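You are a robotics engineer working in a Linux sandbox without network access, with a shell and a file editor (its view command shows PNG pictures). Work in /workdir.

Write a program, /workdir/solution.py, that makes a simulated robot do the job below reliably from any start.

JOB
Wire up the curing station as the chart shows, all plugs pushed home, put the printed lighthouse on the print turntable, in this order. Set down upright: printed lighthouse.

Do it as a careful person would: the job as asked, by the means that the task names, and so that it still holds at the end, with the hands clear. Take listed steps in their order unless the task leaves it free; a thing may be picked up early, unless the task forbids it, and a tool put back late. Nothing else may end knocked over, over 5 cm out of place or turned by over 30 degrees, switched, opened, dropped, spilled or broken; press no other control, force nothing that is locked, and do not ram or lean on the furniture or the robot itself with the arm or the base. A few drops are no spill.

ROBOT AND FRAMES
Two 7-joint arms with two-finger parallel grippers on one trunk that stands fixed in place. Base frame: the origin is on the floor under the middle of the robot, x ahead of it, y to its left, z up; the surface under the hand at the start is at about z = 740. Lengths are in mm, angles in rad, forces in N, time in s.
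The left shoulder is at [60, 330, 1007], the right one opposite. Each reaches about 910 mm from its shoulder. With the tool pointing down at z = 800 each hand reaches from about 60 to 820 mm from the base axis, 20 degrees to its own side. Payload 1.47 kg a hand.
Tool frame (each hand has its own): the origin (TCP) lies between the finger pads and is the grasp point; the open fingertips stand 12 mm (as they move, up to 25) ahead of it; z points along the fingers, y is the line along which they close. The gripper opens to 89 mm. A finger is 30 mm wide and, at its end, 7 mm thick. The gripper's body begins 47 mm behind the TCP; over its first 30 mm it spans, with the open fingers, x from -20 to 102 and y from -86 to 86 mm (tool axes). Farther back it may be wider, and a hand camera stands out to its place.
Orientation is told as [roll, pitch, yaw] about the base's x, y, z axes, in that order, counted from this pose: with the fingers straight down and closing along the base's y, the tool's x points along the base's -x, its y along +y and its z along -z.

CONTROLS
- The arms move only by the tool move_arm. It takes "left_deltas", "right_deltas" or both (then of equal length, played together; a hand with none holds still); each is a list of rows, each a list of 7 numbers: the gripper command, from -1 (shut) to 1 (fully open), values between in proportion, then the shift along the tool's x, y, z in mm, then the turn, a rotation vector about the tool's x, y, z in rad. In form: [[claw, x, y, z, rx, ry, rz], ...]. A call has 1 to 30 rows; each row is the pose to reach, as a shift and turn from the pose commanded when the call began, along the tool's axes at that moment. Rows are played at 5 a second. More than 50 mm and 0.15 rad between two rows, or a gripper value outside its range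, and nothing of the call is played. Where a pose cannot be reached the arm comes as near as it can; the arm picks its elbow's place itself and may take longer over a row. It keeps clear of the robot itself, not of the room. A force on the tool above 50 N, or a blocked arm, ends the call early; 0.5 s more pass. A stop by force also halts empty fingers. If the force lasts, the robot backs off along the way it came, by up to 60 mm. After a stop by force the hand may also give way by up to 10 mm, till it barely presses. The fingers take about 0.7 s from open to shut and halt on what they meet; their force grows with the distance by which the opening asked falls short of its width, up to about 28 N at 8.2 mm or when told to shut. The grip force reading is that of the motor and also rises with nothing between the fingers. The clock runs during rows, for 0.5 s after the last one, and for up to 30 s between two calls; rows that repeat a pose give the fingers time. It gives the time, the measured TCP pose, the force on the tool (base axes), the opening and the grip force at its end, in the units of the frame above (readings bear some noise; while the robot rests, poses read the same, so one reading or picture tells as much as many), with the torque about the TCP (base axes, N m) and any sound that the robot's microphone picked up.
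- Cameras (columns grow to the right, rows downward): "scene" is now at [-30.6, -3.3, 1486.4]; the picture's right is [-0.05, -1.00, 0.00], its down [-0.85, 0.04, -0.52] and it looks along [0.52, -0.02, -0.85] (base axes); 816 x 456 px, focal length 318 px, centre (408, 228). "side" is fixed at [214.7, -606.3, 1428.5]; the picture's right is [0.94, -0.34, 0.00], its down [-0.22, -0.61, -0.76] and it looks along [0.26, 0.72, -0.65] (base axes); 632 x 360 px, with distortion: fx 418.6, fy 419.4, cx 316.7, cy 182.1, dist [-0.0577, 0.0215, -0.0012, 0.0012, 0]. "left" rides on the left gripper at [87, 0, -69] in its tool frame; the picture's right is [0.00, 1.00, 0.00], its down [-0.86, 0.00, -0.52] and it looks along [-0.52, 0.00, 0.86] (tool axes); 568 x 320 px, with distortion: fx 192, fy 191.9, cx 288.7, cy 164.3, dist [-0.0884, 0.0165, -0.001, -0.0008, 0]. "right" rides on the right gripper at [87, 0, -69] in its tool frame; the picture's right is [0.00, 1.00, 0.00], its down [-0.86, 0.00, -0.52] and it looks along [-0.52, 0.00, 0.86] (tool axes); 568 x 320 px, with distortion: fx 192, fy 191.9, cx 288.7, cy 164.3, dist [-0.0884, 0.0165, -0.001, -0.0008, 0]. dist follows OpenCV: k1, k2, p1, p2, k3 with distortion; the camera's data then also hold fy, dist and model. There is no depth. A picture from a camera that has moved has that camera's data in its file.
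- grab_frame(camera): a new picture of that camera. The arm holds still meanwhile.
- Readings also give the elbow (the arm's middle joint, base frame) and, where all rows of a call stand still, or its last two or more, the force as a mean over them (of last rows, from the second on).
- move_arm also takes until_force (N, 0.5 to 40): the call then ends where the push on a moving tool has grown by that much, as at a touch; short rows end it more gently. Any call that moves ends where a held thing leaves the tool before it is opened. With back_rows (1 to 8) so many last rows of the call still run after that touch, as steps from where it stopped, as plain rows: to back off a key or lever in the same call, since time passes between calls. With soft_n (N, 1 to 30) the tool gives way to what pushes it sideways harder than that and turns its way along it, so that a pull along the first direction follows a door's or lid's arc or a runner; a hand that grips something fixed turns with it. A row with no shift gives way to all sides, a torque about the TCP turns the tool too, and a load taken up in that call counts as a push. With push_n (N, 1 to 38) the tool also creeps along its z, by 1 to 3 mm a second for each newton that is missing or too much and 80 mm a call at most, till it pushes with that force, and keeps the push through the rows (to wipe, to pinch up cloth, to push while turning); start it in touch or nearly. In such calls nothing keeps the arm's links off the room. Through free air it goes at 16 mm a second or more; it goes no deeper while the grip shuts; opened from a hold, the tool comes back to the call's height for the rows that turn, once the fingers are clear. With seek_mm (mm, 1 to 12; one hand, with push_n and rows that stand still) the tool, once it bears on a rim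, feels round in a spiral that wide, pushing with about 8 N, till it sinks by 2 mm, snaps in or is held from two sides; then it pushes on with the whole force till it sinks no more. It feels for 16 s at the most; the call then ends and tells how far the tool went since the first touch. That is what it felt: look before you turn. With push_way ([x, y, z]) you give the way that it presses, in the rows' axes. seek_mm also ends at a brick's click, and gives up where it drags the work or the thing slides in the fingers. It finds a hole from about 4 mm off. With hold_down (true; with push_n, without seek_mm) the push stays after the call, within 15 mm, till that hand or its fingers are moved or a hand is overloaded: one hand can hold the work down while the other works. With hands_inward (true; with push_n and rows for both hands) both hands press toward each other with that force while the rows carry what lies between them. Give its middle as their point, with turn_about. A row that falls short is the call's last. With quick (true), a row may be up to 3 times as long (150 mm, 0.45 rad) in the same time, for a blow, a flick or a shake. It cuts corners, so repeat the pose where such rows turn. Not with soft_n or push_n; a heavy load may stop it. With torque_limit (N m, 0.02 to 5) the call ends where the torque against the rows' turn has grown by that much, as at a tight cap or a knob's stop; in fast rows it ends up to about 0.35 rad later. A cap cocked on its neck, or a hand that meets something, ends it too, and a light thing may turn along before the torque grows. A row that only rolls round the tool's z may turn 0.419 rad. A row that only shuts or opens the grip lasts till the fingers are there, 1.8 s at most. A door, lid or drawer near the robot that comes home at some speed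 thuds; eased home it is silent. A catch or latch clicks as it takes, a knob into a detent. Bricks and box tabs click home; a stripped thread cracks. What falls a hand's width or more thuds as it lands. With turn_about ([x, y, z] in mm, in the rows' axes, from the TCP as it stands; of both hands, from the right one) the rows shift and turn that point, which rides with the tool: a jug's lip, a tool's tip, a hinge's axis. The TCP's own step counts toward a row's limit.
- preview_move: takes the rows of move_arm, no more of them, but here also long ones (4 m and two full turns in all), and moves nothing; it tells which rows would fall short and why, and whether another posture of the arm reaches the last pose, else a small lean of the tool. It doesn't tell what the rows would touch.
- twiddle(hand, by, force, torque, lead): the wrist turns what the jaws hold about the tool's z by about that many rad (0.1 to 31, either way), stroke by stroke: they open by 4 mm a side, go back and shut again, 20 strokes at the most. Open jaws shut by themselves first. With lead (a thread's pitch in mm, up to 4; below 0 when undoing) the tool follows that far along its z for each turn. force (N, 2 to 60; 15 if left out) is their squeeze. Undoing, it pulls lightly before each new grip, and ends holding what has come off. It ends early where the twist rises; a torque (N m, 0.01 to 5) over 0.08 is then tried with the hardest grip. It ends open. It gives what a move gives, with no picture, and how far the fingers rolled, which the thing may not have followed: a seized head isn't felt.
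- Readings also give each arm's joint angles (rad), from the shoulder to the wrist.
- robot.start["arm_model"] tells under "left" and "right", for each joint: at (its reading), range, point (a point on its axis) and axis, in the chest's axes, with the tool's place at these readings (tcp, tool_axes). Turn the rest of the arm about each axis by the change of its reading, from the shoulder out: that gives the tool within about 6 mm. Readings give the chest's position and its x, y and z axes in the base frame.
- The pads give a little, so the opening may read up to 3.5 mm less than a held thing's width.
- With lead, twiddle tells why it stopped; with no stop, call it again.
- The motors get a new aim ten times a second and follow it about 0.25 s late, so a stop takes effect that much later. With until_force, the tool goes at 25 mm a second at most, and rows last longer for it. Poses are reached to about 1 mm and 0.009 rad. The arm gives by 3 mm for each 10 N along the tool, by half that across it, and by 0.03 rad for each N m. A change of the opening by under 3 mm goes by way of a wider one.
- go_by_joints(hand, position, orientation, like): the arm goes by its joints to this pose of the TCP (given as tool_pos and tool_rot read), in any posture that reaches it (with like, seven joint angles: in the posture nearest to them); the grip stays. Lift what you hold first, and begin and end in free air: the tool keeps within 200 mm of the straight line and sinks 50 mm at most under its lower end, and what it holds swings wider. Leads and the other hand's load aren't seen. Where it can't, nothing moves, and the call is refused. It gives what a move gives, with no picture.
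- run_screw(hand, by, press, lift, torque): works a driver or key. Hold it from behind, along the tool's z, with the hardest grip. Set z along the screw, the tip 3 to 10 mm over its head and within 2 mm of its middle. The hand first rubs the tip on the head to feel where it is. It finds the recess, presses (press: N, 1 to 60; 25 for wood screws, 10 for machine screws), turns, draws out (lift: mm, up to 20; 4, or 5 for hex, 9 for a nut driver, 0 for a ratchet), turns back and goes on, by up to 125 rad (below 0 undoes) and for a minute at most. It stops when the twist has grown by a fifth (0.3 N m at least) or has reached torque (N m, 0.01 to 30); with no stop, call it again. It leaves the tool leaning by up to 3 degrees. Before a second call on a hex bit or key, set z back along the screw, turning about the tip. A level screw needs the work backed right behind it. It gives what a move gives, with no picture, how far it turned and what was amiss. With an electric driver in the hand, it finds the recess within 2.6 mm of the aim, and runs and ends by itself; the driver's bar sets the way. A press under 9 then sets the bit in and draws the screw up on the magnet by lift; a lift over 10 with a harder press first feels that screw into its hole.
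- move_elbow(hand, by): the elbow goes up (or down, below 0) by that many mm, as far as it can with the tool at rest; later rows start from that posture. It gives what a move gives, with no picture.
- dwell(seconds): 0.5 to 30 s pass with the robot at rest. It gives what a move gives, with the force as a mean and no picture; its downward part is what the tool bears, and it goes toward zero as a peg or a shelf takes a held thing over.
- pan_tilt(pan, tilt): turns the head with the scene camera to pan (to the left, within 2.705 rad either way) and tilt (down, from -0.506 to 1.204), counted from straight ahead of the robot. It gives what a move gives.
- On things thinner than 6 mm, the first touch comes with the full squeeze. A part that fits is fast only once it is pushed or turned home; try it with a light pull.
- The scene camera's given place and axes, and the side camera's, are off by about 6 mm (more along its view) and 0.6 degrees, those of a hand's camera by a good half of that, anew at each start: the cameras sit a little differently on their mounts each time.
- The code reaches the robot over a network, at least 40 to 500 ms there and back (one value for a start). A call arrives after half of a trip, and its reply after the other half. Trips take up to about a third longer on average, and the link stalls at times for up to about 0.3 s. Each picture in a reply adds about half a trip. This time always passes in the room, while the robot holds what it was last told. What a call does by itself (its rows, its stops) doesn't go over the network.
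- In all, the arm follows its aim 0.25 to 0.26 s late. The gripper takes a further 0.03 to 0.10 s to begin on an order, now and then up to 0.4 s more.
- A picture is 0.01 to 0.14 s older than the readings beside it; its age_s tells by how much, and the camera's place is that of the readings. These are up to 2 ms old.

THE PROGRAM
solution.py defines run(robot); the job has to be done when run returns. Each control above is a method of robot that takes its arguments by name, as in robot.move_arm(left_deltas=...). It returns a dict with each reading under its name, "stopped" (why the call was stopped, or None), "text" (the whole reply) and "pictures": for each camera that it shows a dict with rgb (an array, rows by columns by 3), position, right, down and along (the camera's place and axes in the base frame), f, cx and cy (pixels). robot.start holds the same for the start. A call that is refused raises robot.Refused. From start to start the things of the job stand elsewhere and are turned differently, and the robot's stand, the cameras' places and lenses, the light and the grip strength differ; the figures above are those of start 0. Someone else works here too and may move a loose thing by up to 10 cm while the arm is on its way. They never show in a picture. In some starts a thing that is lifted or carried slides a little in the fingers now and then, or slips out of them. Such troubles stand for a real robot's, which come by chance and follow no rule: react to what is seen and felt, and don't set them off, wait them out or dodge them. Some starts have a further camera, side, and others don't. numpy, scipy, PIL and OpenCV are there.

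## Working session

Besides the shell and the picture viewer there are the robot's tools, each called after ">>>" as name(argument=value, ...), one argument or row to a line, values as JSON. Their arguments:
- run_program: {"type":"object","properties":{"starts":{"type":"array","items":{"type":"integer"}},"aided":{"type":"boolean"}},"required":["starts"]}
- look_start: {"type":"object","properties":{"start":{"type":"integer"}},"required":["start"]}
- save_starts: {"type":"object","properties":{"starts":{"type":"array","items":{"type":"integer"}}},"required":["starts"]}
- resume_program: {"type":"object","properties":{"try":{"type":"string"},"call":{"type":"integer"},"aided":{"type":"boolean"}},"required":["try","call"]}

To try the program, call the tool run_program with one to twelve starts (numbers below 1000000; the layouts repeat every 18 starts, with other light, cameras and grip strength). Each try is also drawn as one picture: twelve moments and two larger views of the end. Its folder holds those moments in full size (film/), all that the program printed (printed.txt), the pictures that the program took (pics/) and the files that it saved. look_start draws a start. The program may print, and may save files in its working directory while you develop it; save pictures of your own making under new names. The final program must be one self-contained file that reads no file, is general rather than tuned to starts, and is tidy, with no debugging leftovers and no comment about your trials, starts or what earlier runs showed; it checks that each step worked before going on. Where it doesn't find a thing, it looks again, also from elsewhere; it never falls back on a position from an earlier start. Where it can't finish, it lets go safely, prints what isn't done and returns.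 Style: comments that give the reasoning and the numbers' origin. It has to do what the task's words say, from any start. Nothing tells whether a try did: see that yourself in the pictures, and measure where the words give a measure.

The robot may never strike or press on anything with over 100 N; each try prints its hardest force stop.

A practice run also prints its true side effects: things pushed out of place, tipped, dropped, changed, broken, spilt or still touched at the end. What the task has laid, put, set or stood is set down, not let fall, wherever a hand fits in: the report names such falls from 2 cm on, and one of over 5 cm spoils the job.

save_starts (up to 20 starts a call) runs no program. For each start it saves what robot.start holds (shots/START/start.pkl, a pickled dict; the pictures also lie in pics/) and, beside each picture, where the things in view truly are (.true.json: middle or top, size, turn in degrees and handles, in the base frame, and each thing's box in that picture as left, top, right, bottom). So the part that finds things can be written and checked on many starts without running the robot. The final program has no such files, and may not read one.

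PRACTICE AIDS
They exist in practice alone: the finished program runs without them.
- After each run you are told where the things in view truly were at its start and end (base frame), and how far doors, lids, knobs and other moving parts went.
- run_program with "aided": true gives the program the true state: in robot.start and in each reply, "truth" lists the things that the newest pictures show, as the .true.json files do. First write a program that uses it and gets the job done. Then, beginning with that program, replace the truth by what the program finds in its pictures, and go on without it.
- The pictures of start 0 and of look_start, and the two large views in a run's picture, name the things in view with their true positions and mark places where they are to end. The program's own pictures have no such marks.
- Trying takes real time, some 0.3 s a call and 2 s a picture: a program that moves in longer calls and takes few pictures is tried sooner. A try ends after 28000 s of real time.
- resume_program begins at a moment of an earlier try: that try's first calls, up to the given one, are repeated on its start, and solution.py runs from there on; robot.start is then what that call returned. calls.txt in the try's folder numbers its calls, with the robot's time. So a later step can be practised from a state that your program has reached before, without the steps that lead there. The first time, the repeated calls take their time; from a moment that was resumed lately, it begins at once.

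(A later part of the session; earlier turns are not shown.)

>>> run_program(
  starts=[312,313,314,315,316,317,318,319,320,321,322,323],
)

```text
start 312: the program ran to its end; ended at 874 s after 346 calls; force stops 0; side effects: none; picture: runs/023_start312/film.png
truly, at the start (base frame, mm): red lead middle [464.0, 31.0, 748.0]; red plug middle [584.0, 8.0, 747.0], turned -120.0 degrees; red plug middle [550.0, -49.0, 747.0], turned -120.0 degrees; green lead middle [381.0, -332.0, 743.0]; green plug middle [487.0, -275.0, 747.0], turned -78.0 degrees; green plug middle [501.0, -339.0, 747.0], turned -78.0 degrees; blue lead middle [365.0, 49.0, 743.0]; blue plug middle [483.0, 76.0, 747.0], turned -93.0 degrees; blue plug middle [479.0, 10.0, 747.0], turned -93.0 degrees; yellow lead middle [411.0, -106.0, 743.0]; yellow plug middle [531.0, -97.0, 747.0], turned -101.0 degrees; yellow plug middle [518.0, -162.0, 747.0], turned -101.0 degrees; printed lighthouse middle [462.0, 243.0, 770.0], turned -30.0 degrees; print turntable top [675.0, -255.0, 816.0], turned -90.0 degrees; enamel pot middle [378.0, 380.0, 761.0], turned -90.0 degrees
truly, at the end (base frame, mm): red lead middle [516.0, 90.0, 759.0]; red plug middle [619.0, 205.0, 776.0], turned -90.0 degrees; red plug middle [619.0, -16.0, 776.0], turned -90.0 degrees; green lead middle [513.0, -156.0, 756.0]; green plug middle [619.0, -62.0, 776.0], turned -90.0 degrees; green plug middle [619.0, -255.0, 776.0], turned -90.0 degrees; blue lead middle [513.0, -14.0, 758.0]; blue plug middle [619.0, 85.0, 776.0], turned -90.0 degrees; blue plug middle [619.0, -108.0, 776.0], turned -90.0 degrees; yellow lead middle [517.0, -263.0, 758.0]; yellow plug middle [619.0, -154.0, 776.0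], turned -90.0 degrees; yellow plug middle [619.0, -375.0, 777.0], turned -90.0 degrees; printed lighthouse middle [675.0, -251.0, 846.0], turned -29.0 degrees; print turntable top [675.0, -255.0, 816.0], turned -90.0 degrees; enamel pot middle [378.0, 380.0, 761.0], turned -90.0 degrees; enamel pot middle [373.0, 460.0, 761.0], turned -90.0 degrees
Done: all plugs are home, and the lighthouse stands on the turntable.
cpu 189 s, wall 37:02 +1662

start 313: the program ran to its end; ended at 889 s after 448 calls; force stops 0; side effects: none; picture: runs/023_start313/film.png
truly, at the start (base frame, mm): red lead middle [362.0, 139.0, 744.0]; red plug middle [473.0, 92.0, 747.0], turned -129.0 degrees; red plug middle [431.0, 40.0, 747.0], turned -129.0 degrees; green lead middle [286.0, -257.0, 743.0]; green plug middle [391.0, -198.0, 747.0], turned -76.0 degrees; green plug middle [407.0, -262.0, 747.0], turned -76.0 degrees; blue lead middle [353.0, 124.0, 745.0]; blue plug middle [434.0, 211.0, 747.0], turned -59.0 degrees; blue plug middle [470.0, 158.0, 748.0], turned -58.0 degrees; yellow lead middle [346.0, -32.0, 743.0]; yellow plug middle [460.0, -72.0, 747.0], turned -126.0 degrees; yellow plug middle [421.0, -126.0, 747.0], turned -126.0 degrees; printed lighthouse middle [415.0, 328.0, 770.0], turned 93.0 degrees; print turntable top [576.0, -205.0, 816.0], turned -90.0 degrees; red tape gun middle [462.0, 449.0, 769.0], turned 10.0 degrees; enamel pot middle [278.0, 430.0, 761.0], turned -90.0 degrees
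truly, at the end (base frame, mm): red lead middle [416.0, 144.0, 757.0]; red plug middle [519.0, 255.0, 776.0], turned -90.0 degrees; red plug middle [519.0, 34.0, 776.0], turned -90.0 degrees; green lead middle [413.0, -106.0, 757.0]; green plug middle [519.0, -12.0, 776.0], turned -90.0 degrees; green plug middle [519.0, -205.0, 776.0], turned -90.0 degrees; blue lead middle [413.0, 35.0, 757.0]; blue plug middle [518.0, 135.0, 777.0], turned -90.0 degrees; blue plug middle [519.0, -58.0, 776.0], turned -90.0 degrees; yellow lead middle [417.0, -214.0, 757.0]; yellow plug middle [519.0, -104.0, 776.0], turned -90.0 degrees; yellow plug middle [519.0, -325.0, 776.0], turned -90.0 degrees; printed lighthouse middle [372.0, 365.0, 770.0], turned 88.0 degrees; print turntable top [576.0, -205.0, 816.0], turned -90.0 degrees; short mould wall middle [319.0, -495.0, 773.0], turned -90.0 degrees; enamel pot middle [278.0, 430.0, 761.0], turned -90.0 degrees
Pushing the yellow plug home again.
Pushing the green plug home again.
Pushing the yellow plug home again.
Trying anew: the lighthouse is no longer where it was.
Trying anew: the hand met something beside the lighthouse.
Trying anew: stopped in row 2 (left hand): the arm was blocked (arm near the other arm); the commanded pose is now the measured one.
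Trying anew: stopped in row 2 (left hand): the arm was blocked (arm near the other arm); the commanded pose is now the measured one.
Trying anew: stopped in row 2 (left hand): the arm was blocked (arm near the other arm); the commanded pose is now the measured one.
Trying anew: an arm fell short of its goal.
Trying anew: an arm fell short of its goal.
Trying anew: an arm fell short of its goal.
Trying anew: an arm fell short of its goal.
Trying anew: an arm fell short of its goal.
Giving up: the lighthouse could not be moved. Not done: the lighthouse.
cpu 162 s, wall 38:44 +2096

start 314: the program ran to its end; ended at 933 s after 427 calls; force stops 0; side effects: none; picture: runs/023_start314/film.png
truly, at the start (base frame, mm): red lead middle [322.0, 57.0, 743.0]; red plug middle [437.0, 20.0, 747.0], turned -123.0 degrees; red plug middle [401.0, -35.0, 747.0], turned -123.0 degrees; green lead middle [326.0, -337.0, 743.0]; green plug middle [413.0, -254.0, 747.0], turned -62.0 degrees; green plug middle [444.0, -312.0, 747.0], turned -62.0 degrees; blue lead middle [274.0, 123.0, 744.0]; blue plug middle [389.0, 162.0, 747.0], turned -88.0 degrees; blue plug middle [392.0, 96.0, 747.0], turned -87.0 degrees; yellow lead middle [309.0, -131.0, 743.0]; yellow plug middle [429.0, -119.0, 747.0], turned -100.0 degrees; yellow plug middle [418.0, -184.0, 747.0], turned -100.0 degrees; printed lighthouse middle [298.0, 253.0, 770.0], turned 28.0 degrees; print turntable top [576.0, -255.0, 816.0], turned -90.0 degrees; wiring chart middle [783.0, -130.0, 873.0], turned -90.0 degrees; long mould wall middle [411.0, -545.0, 773.0], turned -90.0 degrees
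truly, at the end (base frame, mm): red lead middle [417.0, 96.0, 756.0]; red plug middle [518.0, 205.0, 775.0], turned -90.0 degrees; red plug middle [519.0, -16.0, 776.0], turned -90.0 degrees; green lead middle [413.0, -158.0, 757.0]; green plug middle [519.0, -62.0, 776.0], turned -90.0 degrees; green plug middle [519.0, -255.0, 776.0], turned -90.0 degrees; blue lead middle [413.0, -13.0, 757.0]; blue plug middle [519.0, 85.0, 775.0], turned -90.0 degrees; blue plug middle [519.0, -108.0, 776.0], turned -90.0 degrees; yellow lead middle [417.0, -262.0, 758.0]; yellow plug middle [519.0, -154.0, 776.0], turned -90.0 degrees; yellow plug middle [519.0, -375.0, 777.0], turned -90.0 degrees; printed lighthouse middle [576.0, -256.0, 846.0], turned 6.0 degrees; print turntable top [576.0, -255.0, 816.0], turned -90.0 degrees; enamel pot middle [278.0, 380.0, 761.0], turned -90.0 degrees; enamel pot middle [273.0, 460.0, 761.0], turned -90.0 degrees
Pushing the red plug home again.
Pushing the blue plug home again.
Pushing the red plug home again.
Trying anew: the lighthouse has shifted in the fingers.
Done: all plugs are home, and the lighthouse stands on the turntable.
cpu 169 s, wall 37:04 +2153

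start 315: the program ran to its end; ended at 959 s after 392 calls; force stops 0; side effects: none; picture: runs/023_start315/film.png
truly, at the start (base frame, mm): red lead middle [259.0, 121.0, 743.0]; red plug middle [373.0, 161.0, 747.0], turned -86.0 degrees; red plug middle [377.0, 95.0, 747.0], turned -86.0 degrees; green lead middle [294.0, -128.0, 743.0]; green plug middle [413.0, -106.0, 747.0], turned -96.0 degrees; green plug middle [406.0, -172.0, 747.0], turned -96.0 degrees; blue lead middle [329.0, 296.0, 743.0]; blue plug middle [449.0, 284.0, 747.0], turned -112.0 degrees; blue plug middle [424.0, 222.0, 747.0], turned -112.0 degrees; yellow lead middle [309.0, -35.0, 743.0]; yellow plug middle [405.0, 38.0, 747.0], turned -68.0 degrees; yellow plug middle [429.0, -23.0, 747.0], turned -68.0 degrees; printed lighthouse middle [369.0, 384.0, 770.0], turned -177.0 degrees; print turntable top [576.0, -105.0, 816.0], turned -90.0 degrees; red tape gun middle [462.0, 549.0, 769.0], turned 10.0 degrees; enamel pot middle [278.0, 530.0, 761.0], turned -90.0 degrees
truly, at the end (base frame, mm): red lead middle [416.0, 243.0, 757.0]; red plug middle [519.0, 355.0, 776.0], turned -90.0 degrees; red plug middle [519.0, 134.0, 776.0], turned -90.0 degrees; green lead middle [413.0, -6.0, 757.0]; green plug middle [519.0, 88.0, 776.0], turned -90.0 degrees; green plug middle [519.0, -105.0, 776.0], turned -90.0 degrees; blue lead middle [413.0, 138.0, 757.0]; blue plug middle [519.0, 235.0, 776.0], turned -90.0 degrees; blue plug middle [519.0, 42.0, 776.0], turned -90.0 degrees; yellow lead middle [417.0, -113.0, 756.0]; yellow plug middle [519.0, -4.0, 776.0], turned -90.0 degrees; yellow plug middle [519.0, -225.0, 776.0], turned -90.0 degrees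; printed lighthouse middle [575.0, -105.0, 846.0], turned -177.0 degrees; print turntable top [576.0, -105.0, 816.0], turned -90.0 degrees; short mould wall middle [319.0, -395.0, 773.0], turned -90.0 degrees; short mould wall middle [365.0, -395.0, 773.0], turned -90.0 degrees
Pushing the red plug home again.
Done: all plugs are home, and the lighthouse stands on the turntable.
cpu 184 s, wall 38:44 +2258

start 316: the program ran to its end; ended at 953 s after 350 calls; force stops 0; side effects: none; picture: runs/023_start316/film.png
truly, at the start (base frame, mm): red lead middle [427.0, 189.0, 743.0]; red plug middle [540.0, 147.0, 747.0], turned -125.0 degrees; red plug middle [502.0, 94.0, 747.0], turned -125.0 degrees; green lead middle [432.0, -220.0, 743.0]; green plug middle [538.0, -163.0, 747.0], turned -77.0 degrees; green plug middle [553.0, -227.0, 747.0], turned -77.0 degrees; blue lead middle [370.0, 226.0, 744.0]; blue plug middle [451.0, 316.0, 747.0], turned -58.0 degrees; blue plug middle [486.0, 259.0, 747.0], turned -57.0 degrees; yellow lead middle [488.0, 8.0, 743.0]; yellow plug middle [604.0, -23.0, 747.0], turned -121.0 degrees; yellow plug middle [571.0, -80.0, 747.0], turned -121.0 degrees; printed lighthouse middle [500.0, 387.0, 770.0], turned -158.0 degrees; print turntable top [676.0, -105.0, 816.0], turned -90.0 degrees; enamel pot middle [378.0, 530.0, 761.0], turned -90.0 degrees; red tape gun middle [562.0, 549.0, 769.0], turned 10.0 degrees
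truly, at the end (base frame, mm): red lead middle [517.0, 243.0, 756.0]; red plug middle [619.0, 355.0, 776.0], turned -90.0 degrees; red plug middle [619.0, 134.0, 776.0], turned -90.0 degrees; green lead middle [513.0, -10.0, 759.0]; green plug middle [619.0, 88.0, 777.0], turned -90.0 degrees; green plug middle [618.0, -105.0, 777.0], turned -90.0 degrees; blue lead middle [513.0, 137.0, 757.0]; blue plug middle [619.0, 235.0, 776.0], turned -90.0 degrees; blue plug middle [619.0, 42.0, 776.0], turned -90.0 degrees; yellow lead middle [517.0, -113.0, 756.0]; yellow plug middle [619.0, -4.0, 776.0], turned -90.0 degrees; yellow plug middle [619.0, -225.0, 776.0], turned -90.0 degrees; printed lighthouse middle [677.0, -105.0, 846.0], turned -158.0 degrees; print turntable top [676.0, -105.0, 816.0], turned -90.0 degrees; short mould wall middle [419.0, -395.0, 773.0], turned -90.0 degrees; short mould wall middle [465.0, -395.0, 773.0], turned -90.0 degrees
Done: all plugs are home, and the lighthouse stands on the turntable.
cpu 161 s, wall 37:57 +1714

start 317: the program ran to its end; ended at 831 s after 384 calls; force stops 0; side effects: none; picture: runs/023_start317/film.png
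truly, at the start (base frame, mm): red lead middle [312.0, -28.0, 744.0]; red plug middle [429.0, 30.0, 747.0], turned -79.0 degrees; red plug middle [420.0, -38.0, 747.0], turned -69.0 degrees; green lead middle [264.0, -92.0, 745.0]; green plug middle [382.0, -119.0, 747.0], turned -119.0 degrees; green plug middle [349.0, -178.0, 747.0], turned -122.0 degrees; blue lead middle [353.0, 197.0, 743.0]; blue plug middle [457.0, 259.0, 747.0], turned -75.0 degrees; blue plug middle [474.0, 195.0, 747.0], turned -75.0 degrees; yellow lead middle [340.0, -92.0, 754.0]; yellow plug middle [451.0, -84.0, 749.0], turned -102.0 degrees; yellow plug middle [457.0, -135.0, 750.0], turned -106.0 degrees; printed lighthouse middle [390.0, 290.0, 770.0], turned -68.0 degrees; print turntable top [575.0, -205.0, 816.0], turned -90.0 degrees; wiring chart middle [761.0, -58.0, 873.0], turned -89.0 degrees; red tape gun middle [462.0, 449.0, 769.0], turned 10.0 degrees
truly, at the end (base frame, mm): red lead middle [416.0, 146.0, 757.0]; red plug middle [517.0, 255.0, 776.0], turned -89.0 degrees; red plug middle [519.0, 34.0, 776.0], turned -90.0 degrees; green lead middle [417.0, -110.0, 762.0]; green plug middle [518.0, -205.0, 776.0], turned 17.0 degrees; green plug middle [519.0, -12.0, 776.0], turned -89.0 degrees; blue lead middle [412.0, 36.0, 758.0]; blue plug middle [519.0, 135.0, 776.0], turned -90.0 degrees; blue plug middle [519.0, -58.0, 776.0], turned -90.0 degrees; yellow lead middle [417.0, -214.0, 757.0]; yellow plug middle [519.0, -104.0, 776.0], turned -90.0 degrees; yellow plug middle [518.0, -325.0, 777.0], turned -90.0 degrees; printed lighthouse middle [578.0, -206.0, 846.0], turned -152.0 degrees; print turntable top [575.0, -205.0, 816.0], turned -90.0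 degrees; short mould wall middle [319.0, -495.0, 773.0], turned -90.0 degrees; short mould wall middle [365.0, -495.0, 773.0], turned -90.0 degrees
Pushing the green plug home again.
Done: all plugs are home, and the lighthouse stands on the turntable.
cpu 161 s, wall 37:06 +1702

start 318: the program ran to its end; ended at 872 s after 351 calls; force stops 0; side effects: none; picture: runs/023_start318/film.png
truly, at the start (base frame, mm): red lead middle [416.0, 139.0, 744.0]; red plug middle [522.0, 195.0, 747.0], turned -75.0 degrees; red plug middle [537.0, 132.0, 747.0], turned -79.0 degrees; green lead middle [471.0, -97.0, 743.0]; green plug middle [591.0, -107.0, 747.0], turned -111.0 degrees; green plug middle [568.0, -169.0, 747.0], turned -111.0 degrees; blue lead middle [304.0, 246.0, 741.0]; blue plug middle [424.0, 261.0, 747.0], turned -99.0 degrees; blue plug middle [413.0, 196.0, 747.0], turned -99.0 degrees; yellow lead middle [432.0, 67.0, 744.0]; yellow plug middle [552.0, 75.0, 747.0], turned -100.0 degrees; yellow plug middle [539.0, 10.0, 747.0], turned -102.0 degrees; printed lighthouse middle [480.0, 423.0, 770.0], turned 152.0 degrees; print turntable top [675.0, -55.0, 816.0], turned -90.0 degrees; enamel pot middle [378.0, 580.0, 761.0], turned -90.0 degrees; short mould wall middle [419.0, -345.0, 773.0], turned -90.0 degrees
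truly, at the end (base frame, mm): red lead middle [517.0, 292.0, 758.0]; red plug middle [619.0, 405.0, 776.0], turned -90.0 degrees; red plug middle [618.0, 184.0, 777.0], turned -90.0 degrees; green lead middle [512.0, 40.0, 759.0]; green plug middle [619.0, 138.0, 776.0], turned -90.0 degrees; green plug middle [619.0, -55.0, 776.0], turned -90.0 degrees; blue lead middle [513.0, 187.0, 756.0]; blue plug middle [619.0, 285.0, 776.0], turned -90.0 degrees; blue plug middle [619.0, 92.0, 776.0], turned -90.0 degrees; yellow lead middle [517.0, -66.0, 760.0]; yellow plug middle [619.0, -175.0, 776.0], turned 90.0 degrees; yellow plug middle [619.0, 46.0, 776.0], turned 90.0 degrees; printed lighthouse middle [676.0, -53.0, 846.0], turned 153.0 degrees; print turntable top [675.0, -55.0, 816.0], turned -90.0 degrees; short mould wall middle [419.0, -345.0, 773.0], turned -90.0 degrees; short mould wall middle [465.0, -345.0, 773.0], turned -90.0 degrees
Done: all plugs are home, and the lighthouse stands on the turntable.
cpu 184 s, wall 38:37 +1645

start 319: the program ran to its end; ended at 846 s after 332 calls; force stops 0; side effects: none; picture: runs/023_start319/film.png
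truly, at the start (base frame, mm): red lead middle [352.0, -30.0, 743.0]; red plug middle [444.0, 48.0, 747.0], turned -65.0 degrees; red plug middle [471.0, -11.0, 747.0], turned -65.0 degrees; green lead middle [344.0, -249.0, 744.0]; green plug middle [464.0, -264.0, 747.0], turned -113.0 degrees; green plug middle [438.0, -325.0, 747.0], turned -113.0 degrees; blue lead middle [343.0, 157.0, 743.0]; blue plug middle [460.0, 185.0, 747.0], turned -92.0 degrees; blue plug middle [457.0, 119.0, 747.0], turned -92.0 degrees; yellow lead middle [393.0, -211.0, 743.0]; yellow plug middle [496.0, -147.0, 747.0], turned -76.0 degrees; yellow plug middle [513.0, -211.0, 747.0], turned -76.0 degrees; printed lighthouse middle [349.0, 69.0, 770.0], turned -111.0 degrees; print turntable top [576.0, -255.0, 816.0], turned -90.0 degrees; red tape gun middle [462.0, 399.0, 769.0], turned 10.0 degrees; wiring chart middle [762.0, -37.0, 873.0], turned -91.0 degrees
truly, at the end (base frame, mm): red lead middle [417.0, 93.0, 757.0]; red plug middle [519.0, 205.0, 776.0], turned -90.0 degrees; red plug middle [518.0, -16.0, 776.0], turned -90.0 degrees; green lead middle [413.0, -156.0, 756.0]; green plug middle [519.0, -62.0, 776.0], turned -89.0 degrees; green plug middle [519.0, -255.0, 776.0], turned -90.0 degrees; blue lead middle [412.0, -10.0, 758.0]; blue plug middle [519.0, 85.0, 776.0], turned -90.0 degrees; blue plug middle [519.0, -108.0, 776.0], turned -90.0 degrees; yellow lead middle [417.0, -267.0, 757.0]; yellow plug middle [519.0, -154.0, 776.0], turned -90.0 degrees; yellow plug middle [519.0, -375.0, 776.0], turned -90.0 degrees; printed lighthouse middle [575.0, -254.0, 846.0], turned -114.0 degrees; print turntable top [576.0, -255.0, 816.0], turned -90.0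 degrees; enamel pot middle [278.0, 380.0, 761.0], turned -90.0 degrees; enamel pot middle [273.0, 460.0, 761.0], turned -90.0 degrees
Done: all plugs are home, and the lighthouse stands on the turntable.
cpu 163 s, wall 37:58 +1839

start 320: the program ran to its end; ended at 1010 s after 357 calls; force stops 0; side effects: none; picture: runs/023_start320/film.png
truly, at the start (base frame, mm): red lead middle [349.0, 6.0, 743.0]; red plug middle [465.0, 40.0, 747.0], turned -89.0 degrees; red plug middle [466.0, -26.0, 747.0], turned -89.0 degrees; green lead middle [348.0, -214.0, 743.0]; green plug middle [465.0, -243.0, 747.0], turned -120.0 degrees; green plug middle [432.0, -300.0, 747.0], turned -120.0 degrees; blue lead middle [359.0, 117.0, 743.0]; blue plug middle [432.0, 213.0, 747.0], turned -53.0 degrees; blue plug middle [471.0, 160.0, 747.0], turned -53.0 degrees; yellow lead middle [321.0, -92.0, 743.0]; yellow plug middle [439.0, -120.0, 747.0], turned -119.0 degrees; yellow plug middle [406.0, -178.0, 747.0], turned -119.0 degrees; printed lighthouse middle [429.0, 286.0, 770.0], turned -128.0 degrees; print turntable top [576.0, -205.0, 816.0], turned -90.0 degrees; wiring chart middle [759.0, -160.0, 873.0], turned -87.0 degrees; long mould wall middle [411.0, -495.0, 773.0], turned -90.0 degrees
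truly, at the end (base frame, mm): red lead middle [416.0, 145.0, 761.0]; red plug middle [519.0, 255.0, 776.0], turned -90.0 degrees; red plug middle [519.0, 34.0, 776.0], turned -89.0 degrees; green lead middle [413.0, -106.0, 756.0]; green plug middle [519.0, -12.0, 776.0], turned -90.0 degrees; green plug middle [519.0, -205.0, 776.0], turned -90.0 degrees; blue lead middle [413.0, 40.0, 757.0]; blue plug middle [519.0, 135.0, 776.0], turned -90.0 degrees; blue plug middle [519.0, -58.0, 776.0], turned -90.0 degrees; yellow lead middle [417.0, -216.0, 757.0]; yellow plug middle [519.0, -104.0, 776.0], turned -90.0 degrees; yellow plug middle [519.0, -325.0, 776.0], turned -90.0 degrees; printed lighthouse middle [576.0, -204.0, 846.0], turned 150.0 degrees; print turntable top [576.0, -205.0, 816.0], turned -90.0 degrees; short mould wall middle [319.0, -495.0, 773.0], turned -90.0 degrees; short mould wall middle [365.0, -495.0, 773.0], turned -90.0 degrees
Done: all plugs are home, and the lighthouse stands on the turntable.
cpu 159 s, wall 37:54 +2390

start 321: the program ran to its end; ended at 815 s after 336 calls; force stops 0; side effects: none; picture: runs/023_start321/film.png
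truly, at the start (base frame, mm): red lead middle [360.0, 147.0, 743.0]; red plug middle [479.0, 165.0, 747.0], turned -97.0 degrees; red plug middle [471.0, 100.0, 747.0], turned -97.0 degrees; green lead middle [329.0, -166.0, 743.0]; green plug middle [450.0, -163.0, 747.0], turned -105.0 degrees; green plug middle [433.0, -227.0, 747.0], turned -105.0 degrees; blue lead middle [358.0, 314.0, 743.0]; blue plug middle [479.0, 314.0, 747.0], turned -106.0 degrees; blue plug middle [461.0, 250.0, 747.0], turned -106.0 degrees; yellow lead middle [367.0, -20.0, 743.0]; yellow plug middle [487.0, -28.0, 747.0], turned -109.0 degrees; yellow plug middle [465.0, -90.0, 747.0], turned -109.0 degrees; printed lighthouse middle [344.0, 415.0, 770.0], turned -93.0 degrees; print turntable top [576.0, -105.0, 816.0], turned -90.0 degrees; red tape gun middle [462.0, 549.0, 769.0], turned 10.0 degrees; enamel pot middle [278.0, 530.0, 761.0], turned -90.0 degrees
truly, at the end (base frame, mm): red lead middle [417.0, 243.0, 758.0]; red plug middle [519.0, 355.0, 776.0], turned -90.0 degrees; red plug middle [519.0, 134.0, 776.0], turned -90.0 degrees; green lead middle [413.0, -6.0, 757.0]; green plug middle [519.0, 88.0, 776.0], turned -90.0 degrees; green plug middle [519.0, -105.0, 776.0], turned -90.0 degrees; blue lead middle [413.0, 140.0, 758.0]; blue plug middle [518.0, 235.0, 777.0], turned -90.0 degrees; blue plug middle [518.0, 42.0, 777.0], turned -90.0 degrees; yellow lead middle [417.0, -113.0, 756.0]; yellow plug middle [519.0, -4.0, 776.0], turned -90.0 degrees; yellow plug middle [519.0, -225.0, 776.0], turned -90.0 degrees; printed lighthouse middle [577.0, -103.0, 846.0], turned -144.0 degrees; print turntable top [576.0, -105.0, 816.0], turned -90.0 degrees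; short mould wall middle [319.0, -395.0, 773.0], turned -90.0 degrees; short mould wall middle [365.0, -395.0, 773.0], turned -90.0 degrees
Done: all plugs are home, and the lighthouse stands on the turntable.
cpu 149 s, wall 37:51 +1888

start 322: the program ran to its end; ended at 787 s after 324 calls; force stops 0; side effects: none; picture: runs/023_start322/film.png
truly, at the start (base frame, mm): red lead middle [494.0, 86.0, 744.0]; red plug middle [619.0, 89.0, 747.0], turned -104.0 degrees; red plug middle [594.0, 26.0, 747.0], turned -101.0 degrees; green lead middle [508.0, -291.0, 743.0]; green plug middle [627.0, -275.0, 747.0], turned -98.0 degrees; green plug middle [618.0, -340.0, 747.0], turned -98.0 degrees; blue lead middle [482.0, 124.0, 744.0]; blue plug middle [573.0, 202.0, 747.0], turned -65.0 degrees; blue plug middle [602.0, 143.0, 747.0], turned -67.0 degrees; yellow lead middle [459.0, -109.0, 743.0]; yellow plug middle [579.0, -116.0, 747.0], turned -109.0 degrees; yellow plug middle [558.0, -178.0, 747.0], turned -109.0 degrees; printed lighthouse middle [610.0, 309.0, 770.0], turned -7.0 degrees; print turntable top [726.0, -205.0, 816.0], turned -90.0 degrees; short mould wall middle [469.0, -495.0, 773.0], turned -90.0 degrees; short mould wall middle [515.0, -495.0, 773.0], turned -90.0 degrees
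truly, at the end (base frame, mm): red lead middle [567.0, 143.0, 756.0]; red plug middle [669.0, 255.0, 776.0], turned -90.0 degrees; red plug middle [669.0, 34.0, 776.0], turned -90.0 degrees; green lead middle [563.0, -106.0, 757.0]; green plug middle [669.0, -12.0, 776.0], turned -90.0 degrees; green plug middle [669.0, -205.0, 776.0], turned -90.0 degrees; blue lead middle [563.0, 37.0, 757.0]; blue plug middle [669.0, 135.0, 776.0], turned -90.0 degrees; blue plug middle [669.0, -58.0, 776.0], turned -90.0 degrees; yellow lead middle [567.0, -213.0, 756.0]; yellow plug middle [669.0, -104.0, 776.0], turned -90.0 degrees; yellow plug middle [669.0, -325.0, 776.0], turned -90.0 degrees; printed lighthouse middle [727.0, -205.0, 846.0], turned -54.0 degrees; print turntable top [726.0, -205.0, 816.0], turned -90.0 degrees; enamel pot middle [428.0, 430.0, 761.0], turned -90.0 degrees; enamel pot middle [423.0, 510.0, 761.0], turned -90.0 degrees
Done: all plugs are home, and the lighthouse stands on the turntable.
cpu 126 s, wall 37:04 +1412

start 323: the program ran to its end; ended at 1001 s after 425 calls; force stops 0; side effects: none; picture: runs/023_start323/film.png
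truly, at the start (base frame, mm): red lead middle [352.0, -14.0, 744.0]; red plug middle [442.0, 66.0, 747.0], turned -66.0 degrees; red plug middle [472.0, 6.0, 747.0], turned -65.0 degrees; green lead middle [321.0, -231.0, 743.0]; green plug middle [441.0, -229.0, 747.0], turned -105.0 degrees; green plug middle [424.0, -293.0, 747.0], turned -105.0 degrees; blue lead middle [331.0, 218.0, 743.0]; blue plug middle [456.0, 239.0, 747.0], turned -117.0 degrees; blue plug middle [426.0, 180.0, 747.0], turned -117.0 degrees; yellow lead middle [353.0, -67.0, 744.0]; yellow plug middle [474.0, -58.0, 747.0], turned -102.0 degrees; yellow plug middle [460.0, -121.0, 747.0], turned -97.0 degrees; printed lighthouse middle [275.0, 253.0, 770.0], turned 103.0 degrees; print turntable top [576.0, -205.0, 816.0], turned -90.0 degrees
truly, at the end (base frame, mm): red lead middle [417.0, 143.0, 755.0]; red plug middle [518.0, 255.0, 775.0], turned -90.0 degrees; red plug middle [519.0, 34.0, 776.0], turned -90.0 degrees; green lead middle [412.0, -108.0, 758.0]; green plug middle [519.0, -12.0, 776.0], turned -90.0 degrees; green plug middle [519.0, -205.0, 776.0], turned -90.0 degrees; blue lead middle [422.0, 28.0, 770.0]; blue plug middle [518.0, 135.0, 775.0], turned 90.0 degrees; blue plug middle [519.0, -58.0, 776.0], turned 14.0 degrees; yellow lead middle [419.0, -218.0, 759.0]; yellow plug middle [519.0, -104.0, 776.0], turned 90.0 degrees; yellow plug middle [519.0, -325.0, 776.0], turned -90.0 degrees; printed lighthouse middle [575.0, -204.0, 846.0], turned 16.0 degrees; print turntable top [576.0, -205.0, 816.0], turned -90.0 degrees; short mould wall middle [319.0, -495.0, 773.0], turned -90.0 degrees; short mould wall middle [365.0, -495.0, 773.0], turned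 -90.0 degrees
Pushing the blue plug home again.
Pushing the red plug home again.
Pushing the green plug home again.
Done: all plugs are home, and the lighthouse stands on the turntable.
cpu 186 s, wall 38:44 +2737
```

```bash
cd /workdir; n=$(grep -n 'HAUL' runs/023_start313/dbg.txt | sed -n 2p | cut -d: -f1); tail -n +$((n-8)) runs/023_start313/dbg.txt | grep -v 'PIC' | sed 's/\.0\b//g; s/hand out of reach, approached as far as the arm can//; s/(1 is at the shoulder)//; s/F \[[^]]*\]//' | cut -c1-210 | head -75
```

```text
     #426 t862 l to (-175 280 185 y0 r0) -> (-172.6 277 183.4 y0 r-0)  gap 0   
   tower [((-160.4 400.3 -0 y0 r90), 0.9)]
     #428 t864 r to (-203.2 -366.1 310.6 y-0 r-0) -> (-201.4 -366.2 310.8 y-0 r0)  gap 48.3   
   POSTURE right [0.162, 0.264, 0.82, 1.649, -0.195, 1.316, -2.128] None
   preview {'right hand would fall short': 'row 6, 7, 8, 9, 26 (row 6: the arm would meet the other arm; short by 40 mm and 0.07 rad; another posture of the arm reaches the last pose)'}
   preview {'right hand would fall short': 'row 6, 7, 8, 9 (row 6: the arm would meet the other arm; short by 40 mm and 0.07 rad; another posture of the arm reaches the last pose)'}
   preview every row is in reach
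HAUL right (-160.4 400.3 41.9 y26 r29) (42.5 -170 117.9 y14 r29)
     #433 t869 r to (-160.4 400.3 140 y26 r29) -> (-159.1 399.1 139.8 y26 r29)  gap 48.3   
     #434 t872 r to (-160.4 400.3 96.9 y26 r29) -> (-161.4 400.9 97.2 y26 r29)  gap 48.3 {'until_force': 3}  
   tower (-159.4 400.4 -0 y0 r90) 0.9
     #436 t875 r to (-159.4 400.4 41.9 y26 r29) -> (-160.3 400.8 60.8 y26 r28)  gap 48.3 {'until_force': 3} stopped in row 11 (right hand): the force on the tool changed by as much as 
     #437 t876 r to (-160.3 400.8 60.8 y26 r28) -> (-160.2 401 61.2 y26 r28)  gap 48.3   
     #438 t877 r to (-160.2 401 116.2 y26 r28) -> (-160.2 401.6 117.9 y26 r28)  gap 48.4   
>> Trying anew: the hand met something beside the lighthouse.
     #439 t878 l to (-175 280 185 y0 r0) -> (-201.4 431.8 307.3 y0 r0)  gap 0  stopped in row 2 (left hand): the arm was blocked (arm near the other arm); {'left ': 'row 1 (row 1: the arm would meet the other a
>> Trying anew: stopped in row 2 (left hand): the arm was blocked (arm near the other arm); the commanded pose is now the measured one.
     #440 t879 l to (-175 280 185 y0 r0) -> (-201.4 431.4 306.6 y0 r0)  gap 0  stopped in row 2 (left hand): the arm was blocked (arm near the other arm); {'left ': 'row 1 (row 1: the arm would meet the other a
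>> Trying anew: stopped in row 2 (left hand): the arm was blocked (arm near the other arm); the commanded pose is now the measured one.
     #441 t880 l to (-175 280 185 y0 r0) -> (-200.6 427.2 303.6 y0 r0)  gap 0  stopped in row 2 (left hand): the arm was blocked (arm near the other arm); {'left ': 'row 1 (row 1: the arm would meet the other a
>> Trying anew: stopped in row 2 (left hand): the arm was blocked (arm near the other arm); the commanded pose is now the measured one.
     #442 t881 l to (-175 280 185 y0 r0) -> (-198.2 415 294.2 y0 r0)  gap 0   {'left ': 'row 1 (row 1: the arm would meet the other arm; short by 20 mm and 0 rad)', 'right hand out of reach, approached as far a
>> Trying anew: an arm fell short of its goal.
     #443 t882 l to (-175 280 185 y0 r0) -> (-197.9 415.8 294 y0 r0)  gap 0   {'left ': 'row 1 (row 1: the arm would meet the other arm; short by 46 mm and 0 rad)', 'right hand out of reach, approached as far a
>> Trying anew: an arm fell short of its goal.
     #444 t882 l to (-175 280 185 y0 r0) -> (-198 415.7 294 y0 r0)  gap 0   {'left ': 'row 1 (row 1: the arm would meet the other arm; short by 43 mm and 0 rad)', 'right hand out of reach, approached as far as 
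>> Trying anew: an arm fell short of its goal.
     #445 t883 l to (-175 280 185 y0 r0) -> (-197.9 415.7 294 y0 r0)  gap 0   {'left ': 'row 1 (row 1: the arm would meet the other arm; short by 43 mm and 0 rad)', 'right hand out of reach, approached as far a
>> Trying anew: an arm fell short of its goal.
     #446 t884 l to (-175 280 185 y0 r0) -> (-198 415.7 294 y0 r0)  gap 0   {'left ': 'row 1 (row 1: the arm would meet the other arm; short by 43 mm and 0 rad)', 'right hand out of reach, approached as far as 
>> Trying anew: an arm fell short of its goal.
>> Giving up: the lighthouse could not be moved. Not done: the lighthouse.
     #447 t888 l to (-202.1 434.5 309.7 y0 r0) -> (-199.9 433.9 309.8 y0 r0)  gap 0   
     #448 t889 r to (-203.2 -366.1 310.6 y-0 r-0) -> (-202.6 -364.9 311.9 y-0 r0)  gap 48.3   
```

```bash
cd /workdir; grep -B8 -A8 'has shifted' runs/023_start314/dbg.txt | grep -v 'PIC' | sed 's/\.0\b//g' | cut -c1-170
```

```text
     #394 t882 r to (-245 -67.5 61.4 y-0 r7) -> (-246.4 -66.8 61.2 y-0 r7) F [0.4, -0.1, -1] gap 25.9   
     #395 t884 r to (-245 -120 61.4 y0 r7) -> (-246.6 -119.6 61 y-0 r7) F [-0.3, 0.3, 0.3] gap 26.5   
   tower in hand (-22.5 -0 -0 y-0 r-0) 0.86
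     #397 t885 r to (-245 -120 61.4 y0 r7) -> (-245.1 -119.6 61.8 y-0 r7) F [0.8, 0.8, 0.6] gap 26.5   
     #398 t886 r to (-245.1 -119.6 24.7 y-0 r7) -> (-245 -119.4 60.8 y-0 r7) F [0.7, -0.4, 1.2] gap 26.5 {'until_force': 2.5} stopped in row 2 (right hand): the force on 
     #399 t888 r to (-245 -119.4 60.8 y-0 r7) -> (-245 -119.4 60.8 y-0 r7) F [-0.1, -1.1, -0.4] gap 47.6   
     #400 t889 r to (-245 -119.4 115.8 y-0 r7) -> (-244.6 -119.9 116.3 y-0 r7) F [-0.1, 0.1, 0.3] gap 47.6   
>> Trying anew: the lighthouse has shifted in the fingers.
     #401 t891 l to (-100 300 185 y0 r0) -> (-101.2 299.5 185.2 y0 r0) F [-0.3, -0.4, -0.1] gap 0   
   tower [((39.5 -173.9 76 y0 r90), 0)]
     #403 t893 l to (-230 380 185 y0 r0) -> (-229.1 381.5 184.7 y-0 r-0) F [0.2, -0.1, -0.6] gap 0   
   tower []
     #405 t895 l to (-175 280 185 y0 r0) -> (-175.1 279.3 185 y0 r0) F [0, 0.5, -0.6] gap 0   
```

```bash
cd /workdir && ls && wc -l src/*.py && cat src/a_head.py src/g_arms.py
```

```text
ba0.py
ba1.py
brief.py
build.py
dev.py
devtail.py
e1.py
e2.py
fit.py
fit2.py
geo.py
ins.py
ins2.py
land.py
lay.py
lib0.py
lib1.py
mont.py
obs.pkl
old
pics
rs.py
runs
seats.py
sh.py
shots
solution.py
src
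start0
surveys.pkl
t.py
t2.py
t3.py
top.py
tp.py
tr.py
v
   104 src/a_head.py
   107 src/b_view.py
   130 src/c_station.py
   106 src/d_shapes.py
    93 src/e_bench.py
   204 src/e_survey.py
   123 src/f_grasp.py
   178 src/g_arms.py
   196 src/h_plan.py
   432 src/i_job.py
   242 src/j_tower.py
  1915 total
"""Wire the curing station as its chart shows, then stand the lighthouse on the turntable."""
import contextlib
import functools
import itertools
from collections import Counter, namedtuple

import cv2
import numpy as np
from scipy import ndimage, sparse
from scipy.optimize import least_squares
from scipy.sparse.csgraph import dijkstra
from scipy.spatial.transform import Rotation

# ---------------------------------------------------------------- the bench and its things (mm)
# The station's boxes are screwed down in one row.  All work is planned in the station's frame:
# origin on the bench under the middle of the timer's front, x into the boxes, y along the row.
# Sizes were measured by triangulation with the hand cameras.
BENCH_Z = 740.0                                 # in the base frame; the sockets refine it
RING_Z, PIN_Z = 35.2, 35.8                      # height of a socket's ring and of a seated plug
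PORT_Y = (69.0, 23.0, -23.0, -69.0)             # timer ports 1 to 4
DEVICE_Y = (290.0, 170.0, -170.0, -290.0)       # the devices' sockets
SOCKET_Y = PORT_Y + DEVICE_Y
RING_RADIUS, HOLE_RADIUS = 11.0, 3.4
TURNTABLE = np.array([42.5, -170.0, 76.0])      # the middle of its plate, which is 64 mm across

# Hue (degrees), chroma (against the white-balanced bench) and allowed hue error of each colour.
# Red and yellow get a narrow gate because the wood of the bench's edge lies between them.
COLOURS = {'red': (2, 0.68, 14), 'yellow': (48, 0.82, 11), 'green': (132, 0.35, 30),
           'blue': (-138, 0.55, 20), 'purple': (-95, 0.30, 17)}
LEADS = ('red', 'yellow', 'green', 'blue')
HANDS = ('left', 'right')
SIDE = {'left': 1.0, 'right': -1.0}
TOOL_DOWN = np.diag([-1.0, 1.0, -1.0])          # tool axes at roll = pitch = yaw = 0
AHEAD, LEFT, UP = np.eye(3)


class Trouble(Exception):
    """A step did not work out; the caller looks again and tries anew."""


class OutOfReach(Trouble):
    """An arm has not got to where it was sent."""


SETBACKS = (Trouble, ValueError, IndexError, cv2.error)     # a picture that makes no sense may also break a fit


def turned(rotvec):
    return Rotation.from_rotvec(rotvec).as_matrix()


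def euler(roll, pitch, yaw):
    return Rotation.from_euler('xyz', [roll, pitch, yaw]).as_matrix()


def heading(yaw):
    return np.array([np.cos(yaw), np.sin(yaw), 0.0])


def wrap(angle):
    return (angle + np.pi) % (2 * np.pi) - np.pi


def norm(vector):
    return float(np.linalg.norm(vector))


class Frame:
    """A place with three axes (the columns of a matrix)."""

    def __init__(self, place=np.zeros(3), axes=np.eye(3)):
        self.place, self.axes = np.array(place, float), axes

    def outer(self, points):
        """Points given in this frame, told in the frame that it stands in."""
        return self.place + np.asarray(points) @ self.axes.T

    def inner(self, points):
        return (np.asarray(points) - self.place) @ self.axes

    def carry(self, frame):
        return Frame(self.outer(frame.place), self.axes @ frame.axes)

    def relate(self, frame):
        return Frame(self.inner(frame.place), self.axes.T @ frame.axes)

    def nudged(self, step):
        """This frame shifted and turned (rotation vector) along its own axes."""
        return self.carry(Frame(step[:3], turned(step[3:])))

    @property
    def yaw(self):
        return float(np.arctan2(self.axes[1, 0], self.axes[0, 0]))

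    @property
    def rise(self):
        """The angle by which the x axis points above level."""
        return float(np.arcsin(np.clip(self.axes[2, 0], -1, 1)))


def level_frame(x, y, z, yaw):
    return Frame([x, y, z], euler(0.0, 0.0, yaw))


# ---------------------------------------------------------------- the arms
TRAVEL_Z = 140.0            # TCP height at which the fingers pass over everything on the bench


class Arms:
    """Moves the hands through grip frames given in the station's frame."""
    # Joint angles of either arm: elbow up, with all joints far from their ends; and the upper arm
    # leaning forward, from where the shoulder does not wind up to its end as the arm stretches.
    POSTURE, FORWARD = [1.2, -0.5, -0.6, 2.1, -0.3, 1.5, -2.45], [0.3, 0.45, 0.6, 1.6, -0.3, 1.1, -1.9]

    def __init__(self, robot):
        self.robot, self.reading = robot, robot.start
        self.station = {hand: Frame(BENCH_Z * UP) for hand in HANDS}
        self.mount = {hand: np.zeros(6) for hand in HANDS}
        self.opening = {hand: self.gap(hand) for hand in HANDS}
        self.heard = ''

    def grip(self, hand):
        return self.station[hand].relate(Frame(self.reading[f'{hand}_tool_pos'], euler(*self.reading[f'{hand}_tool_rot'])))

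    def gap(self, hand):
        return self.reading[f'{hand}_finger_gap']

    def look(self, hand):
        return View(self.robot.grab_frame(camera=hand)['pictures'][hand], self.station[hand], self.mount[hand])

    @property
    def shoulders(self):
        return {hand: flat(self.station[hand].inner([60.0, 330.0 * SIDE[hand], 0.0])) for hand in HANDS}

    def stretch(self, hand, places):
        """The level distance from the shoulder; the arm reaches about 725 mm with the tool down."""
        return np.abs(flat(np.array(places)) - self.shoulders[hand])

    def parked(self, hand):
        """High beside the robot: out of the other arm's way and of the scene camera's sight."""
        return self.station[hand].relate(Frame([330.0, 400.0 * SIDE[hand], 1050.0]))

    def rise(self, hand):
        """The way straight up to the height of travel."""
        here = self.grip(hand)
        return [at_height(here, TRAVEL_Z)] if here.place[2] < TRAVEL_Z - 10 else []

    def alone(self, hand, way):
        """The ways of both hands: one rises and goes its way, the other gets out of it."""
        other = HANDS[1 - HANDS.index(hand)]
        return {hand: self.rise(hand) + list(way), other: self.rise(other) + [self.parked(other)]}

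    def _between(self, hand, way, step, turn):
        """Frames from the present one along the way, at most step and turn apart."""
        def coordinates(frame):
            roll, pitch, yaw = Rotation.from_matrix(frame.axes).as_euler('xyz')
            # The wrist turns far outward but little inward, so yaw is counted accordingly.
            return np.array([*frame.place, roll, pitch, SIDE[hand] * (wrap(SIDE[hand] * yaw - 1.3) + 1.3)])

        corners = [coordinates(frame) for frame in [self.grip(hand)] + list(way)]
        frames = []
        for start, end in zip(corners, corners[1:]):
            count = int(max(norm(end[:3] - start[:3]) / step, np.abs(end[3:] - start[3:]).sum() / turn)) + 1
            frames += [Frame(at[:3], euler(*at[3:])) for at in np.linspace(start, end, count + 1)[1:]]
        return frames

    def _rows(self, hand, start, frames):
        claw = float(np.clip(self.opening[hand] / 44.5 - 1, -1, 1))
        steps = [start.relate(frame) for frame in frames]
        return [[claw, *(TOOL_DOWN @ step.place).tolist(),
                 *(TOOL_DOWN @ Rotation.from_matrix(step.axes).as_rotvec()).tolist()] for step in steps]

    def _paths(self, ways, step, turn):
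        paths = {hand: self._between(hand, way, step, turn) for hand, way in ways.items()}
        length = max(map(len, paths.values()))
        return {hand: path + path[-1:] * (length - len(path)) for hand, path in paths.items()}

    def _play(self, starts, paths, **options):
        """One call of move_arm; returns why it was stopped, if it was."""
        try:
            self.reading = self.robot.move_arm(**options, **{
                f'{hand}_deltas': self._rows(hand, starts[hand], path) for hand, path in paths.items()})
        except self.robot.Refused as refusal:
            raise Trouble(f'a move was refused ({refusal})')
        self.heard += self.reading.get('heard') or ''
        dbg_move(self, paths, options)  #dbg
        return self.reading['stopped']

    def reaches(self, ways):
        for step in (30.0, 60.0, 120.0, 400.0):     # the finest rows that fit into one call
            paths = self._paths(ways, step, step / 300)
            if max(map(len, paths.values())) <= 30:
                break
        try:
            reply = self.robot.preview_move(**{f'{hand}_deltas': self._rows(hand, self.grip(hand), path[:30])
                                               for hand, path in paths.items()})
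        except self.robot.Refused:
            return False
        dbg('   preview', {k: v for k, v in reply.items() if 'short' in k} or reply['text'][:60])  #dbg
        return not any('fall short' in key for key in reply)

    def move_both(self, ways, step=45.0, **options):
        """Plays the ways; tells whether the touch that until_force asks for ended them."""
        paths = self._paths(ways, step, 0.13)
        if step > 10.0:         # after quick rows the arm needs one more to settle
            paths = {hand: path + path[-1:] for hand, path in paths.items()}
        starts = {hand: self.grip(hand) for hand in ways}
        while any(paths.values()):
            stopped = self._play(starts, {hand: path[:30] for hand, path in paths.items()}, **options)
            if stopped and 'as much as was asked' in stopped:
                return True
            if stopped:
                raise Trouble(stopped)
            starts = {hand: path[:30][-1] for hand, path in paths.items()}
            paths = {hand: path[30:] for hand, path in paths.items()}
            if any(norm(self.grip(hand).place - start.place) > 12.0 for hand, start in starts.items()):
                raise OutOfReach('an arm fell short of its goal')
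        return False

    def move(self, hand, *way, step=45.0, **options):
        return self.move_both({hand: way}, step, **options)

    def move_alone(self, hand, *way):
        """With both hands empty.  An arm that winds itself up on the way is unwound and sent again."""
        try:
            self.move_both(self.alone(hand, way))
        except OutOfReach:
            if not any([self.unwind(each) for each in HANDS]):
                raise
            self.move_both(self.alone(hand, way))

    def set_fingers(self, hand, opening):
        self.opening[hand] = opening
        self.move(hand, self.grip(hand), step=1.0)

    def take_posture(self, hand, joints, place):
        """Goes by the joints to a place in the base frame; only from up high, as the tool may sink by 50 mm."""
        if self.grip(hand).place[2] > 250.0:
            with contextlib.suppress(self.robot.Refused):
                self.reading = self.robot.go_by_joints(hand=hand, position=place, orientation=[0.0, 0.0, 0.0], like=joints)
                dbg('   POSTURE', hand, self.reading[f'{hand}_joint angles'], self.reading['stopped'])  #dbg

    def unwind(self, hand):
        """Where two of its axes line up, an arm may slip into a posture in which it reaches little; True if it had."""
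        if np.abs(np.subtract(self.reading[f'{hand}_joint angles'], self.POSTURE))[:5].max() < 2.0:
            return False
        dbg('   UNWIND', hand, self.reading[f'{hand}_joint angles'])  #dbg
        if self.rise(hand):
            with contextlib.suppress(OutOfReach):
                self.move(hand, *self.rise(hand))
        # The wrist may be at its inward end, so the hand turns outward as it goes on up.
        for frame in (at_height(self.grip(hand), 300.0), self.parked(hand)):
            with contextlib.suppress(OutOfReach):
                self.move(hand, grip_frame(frame.place, 0.9 * SIDE[hand]))
        self.take_posture(hand, self.POSTURE, self.station[hand].outer(self.parked(hand).place).tolist())
        return True

    def make_ready(self, hand):
        """The hand rises; it shuts with its next move, when no cable is left between the fingers."""
        if not self.unwind(hand) and self.rise(hand):
            self.move(hand, *self.rise(hand))
        self.opening[hand] = 0.0

    def stretch_out(self, hand):
        """Readies one arm for its longest reach."""
        self.move_alone(hand, self.parked(hand))
        self.take_posture(hand, self.FORWARD, [400.0, -80.0 * SIDE[hand], 1020.0])

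    def seek(self, hand):
        """Feels for a hole ahead and pushes into it; the caller judges by the outcome."""
        here = self.grip(hand)
        self._play({hand: here}, {hand: [here]}, push_n=20.0, seek_mm=5.0, push_way=(TOOL_DOWN @ here.axes[0]).tolist())

    def press(self, hand, force):
        """Pushes the held plug ahead with this force, and takes away the side loads that would jam it."""
        for _ in range(5):
            excess = self.reading[f'{hand}_wrist_force'] @ self.station[hand].axes + force * AHEAD
            if np.abs(excess).max() < 1.5:
                return
            self.move(hand, shifted(self.grip(hand), excess / [2.6, 4.0, 4.0]), step=10.0)      # it gives 1 mm for 2.2 N
```

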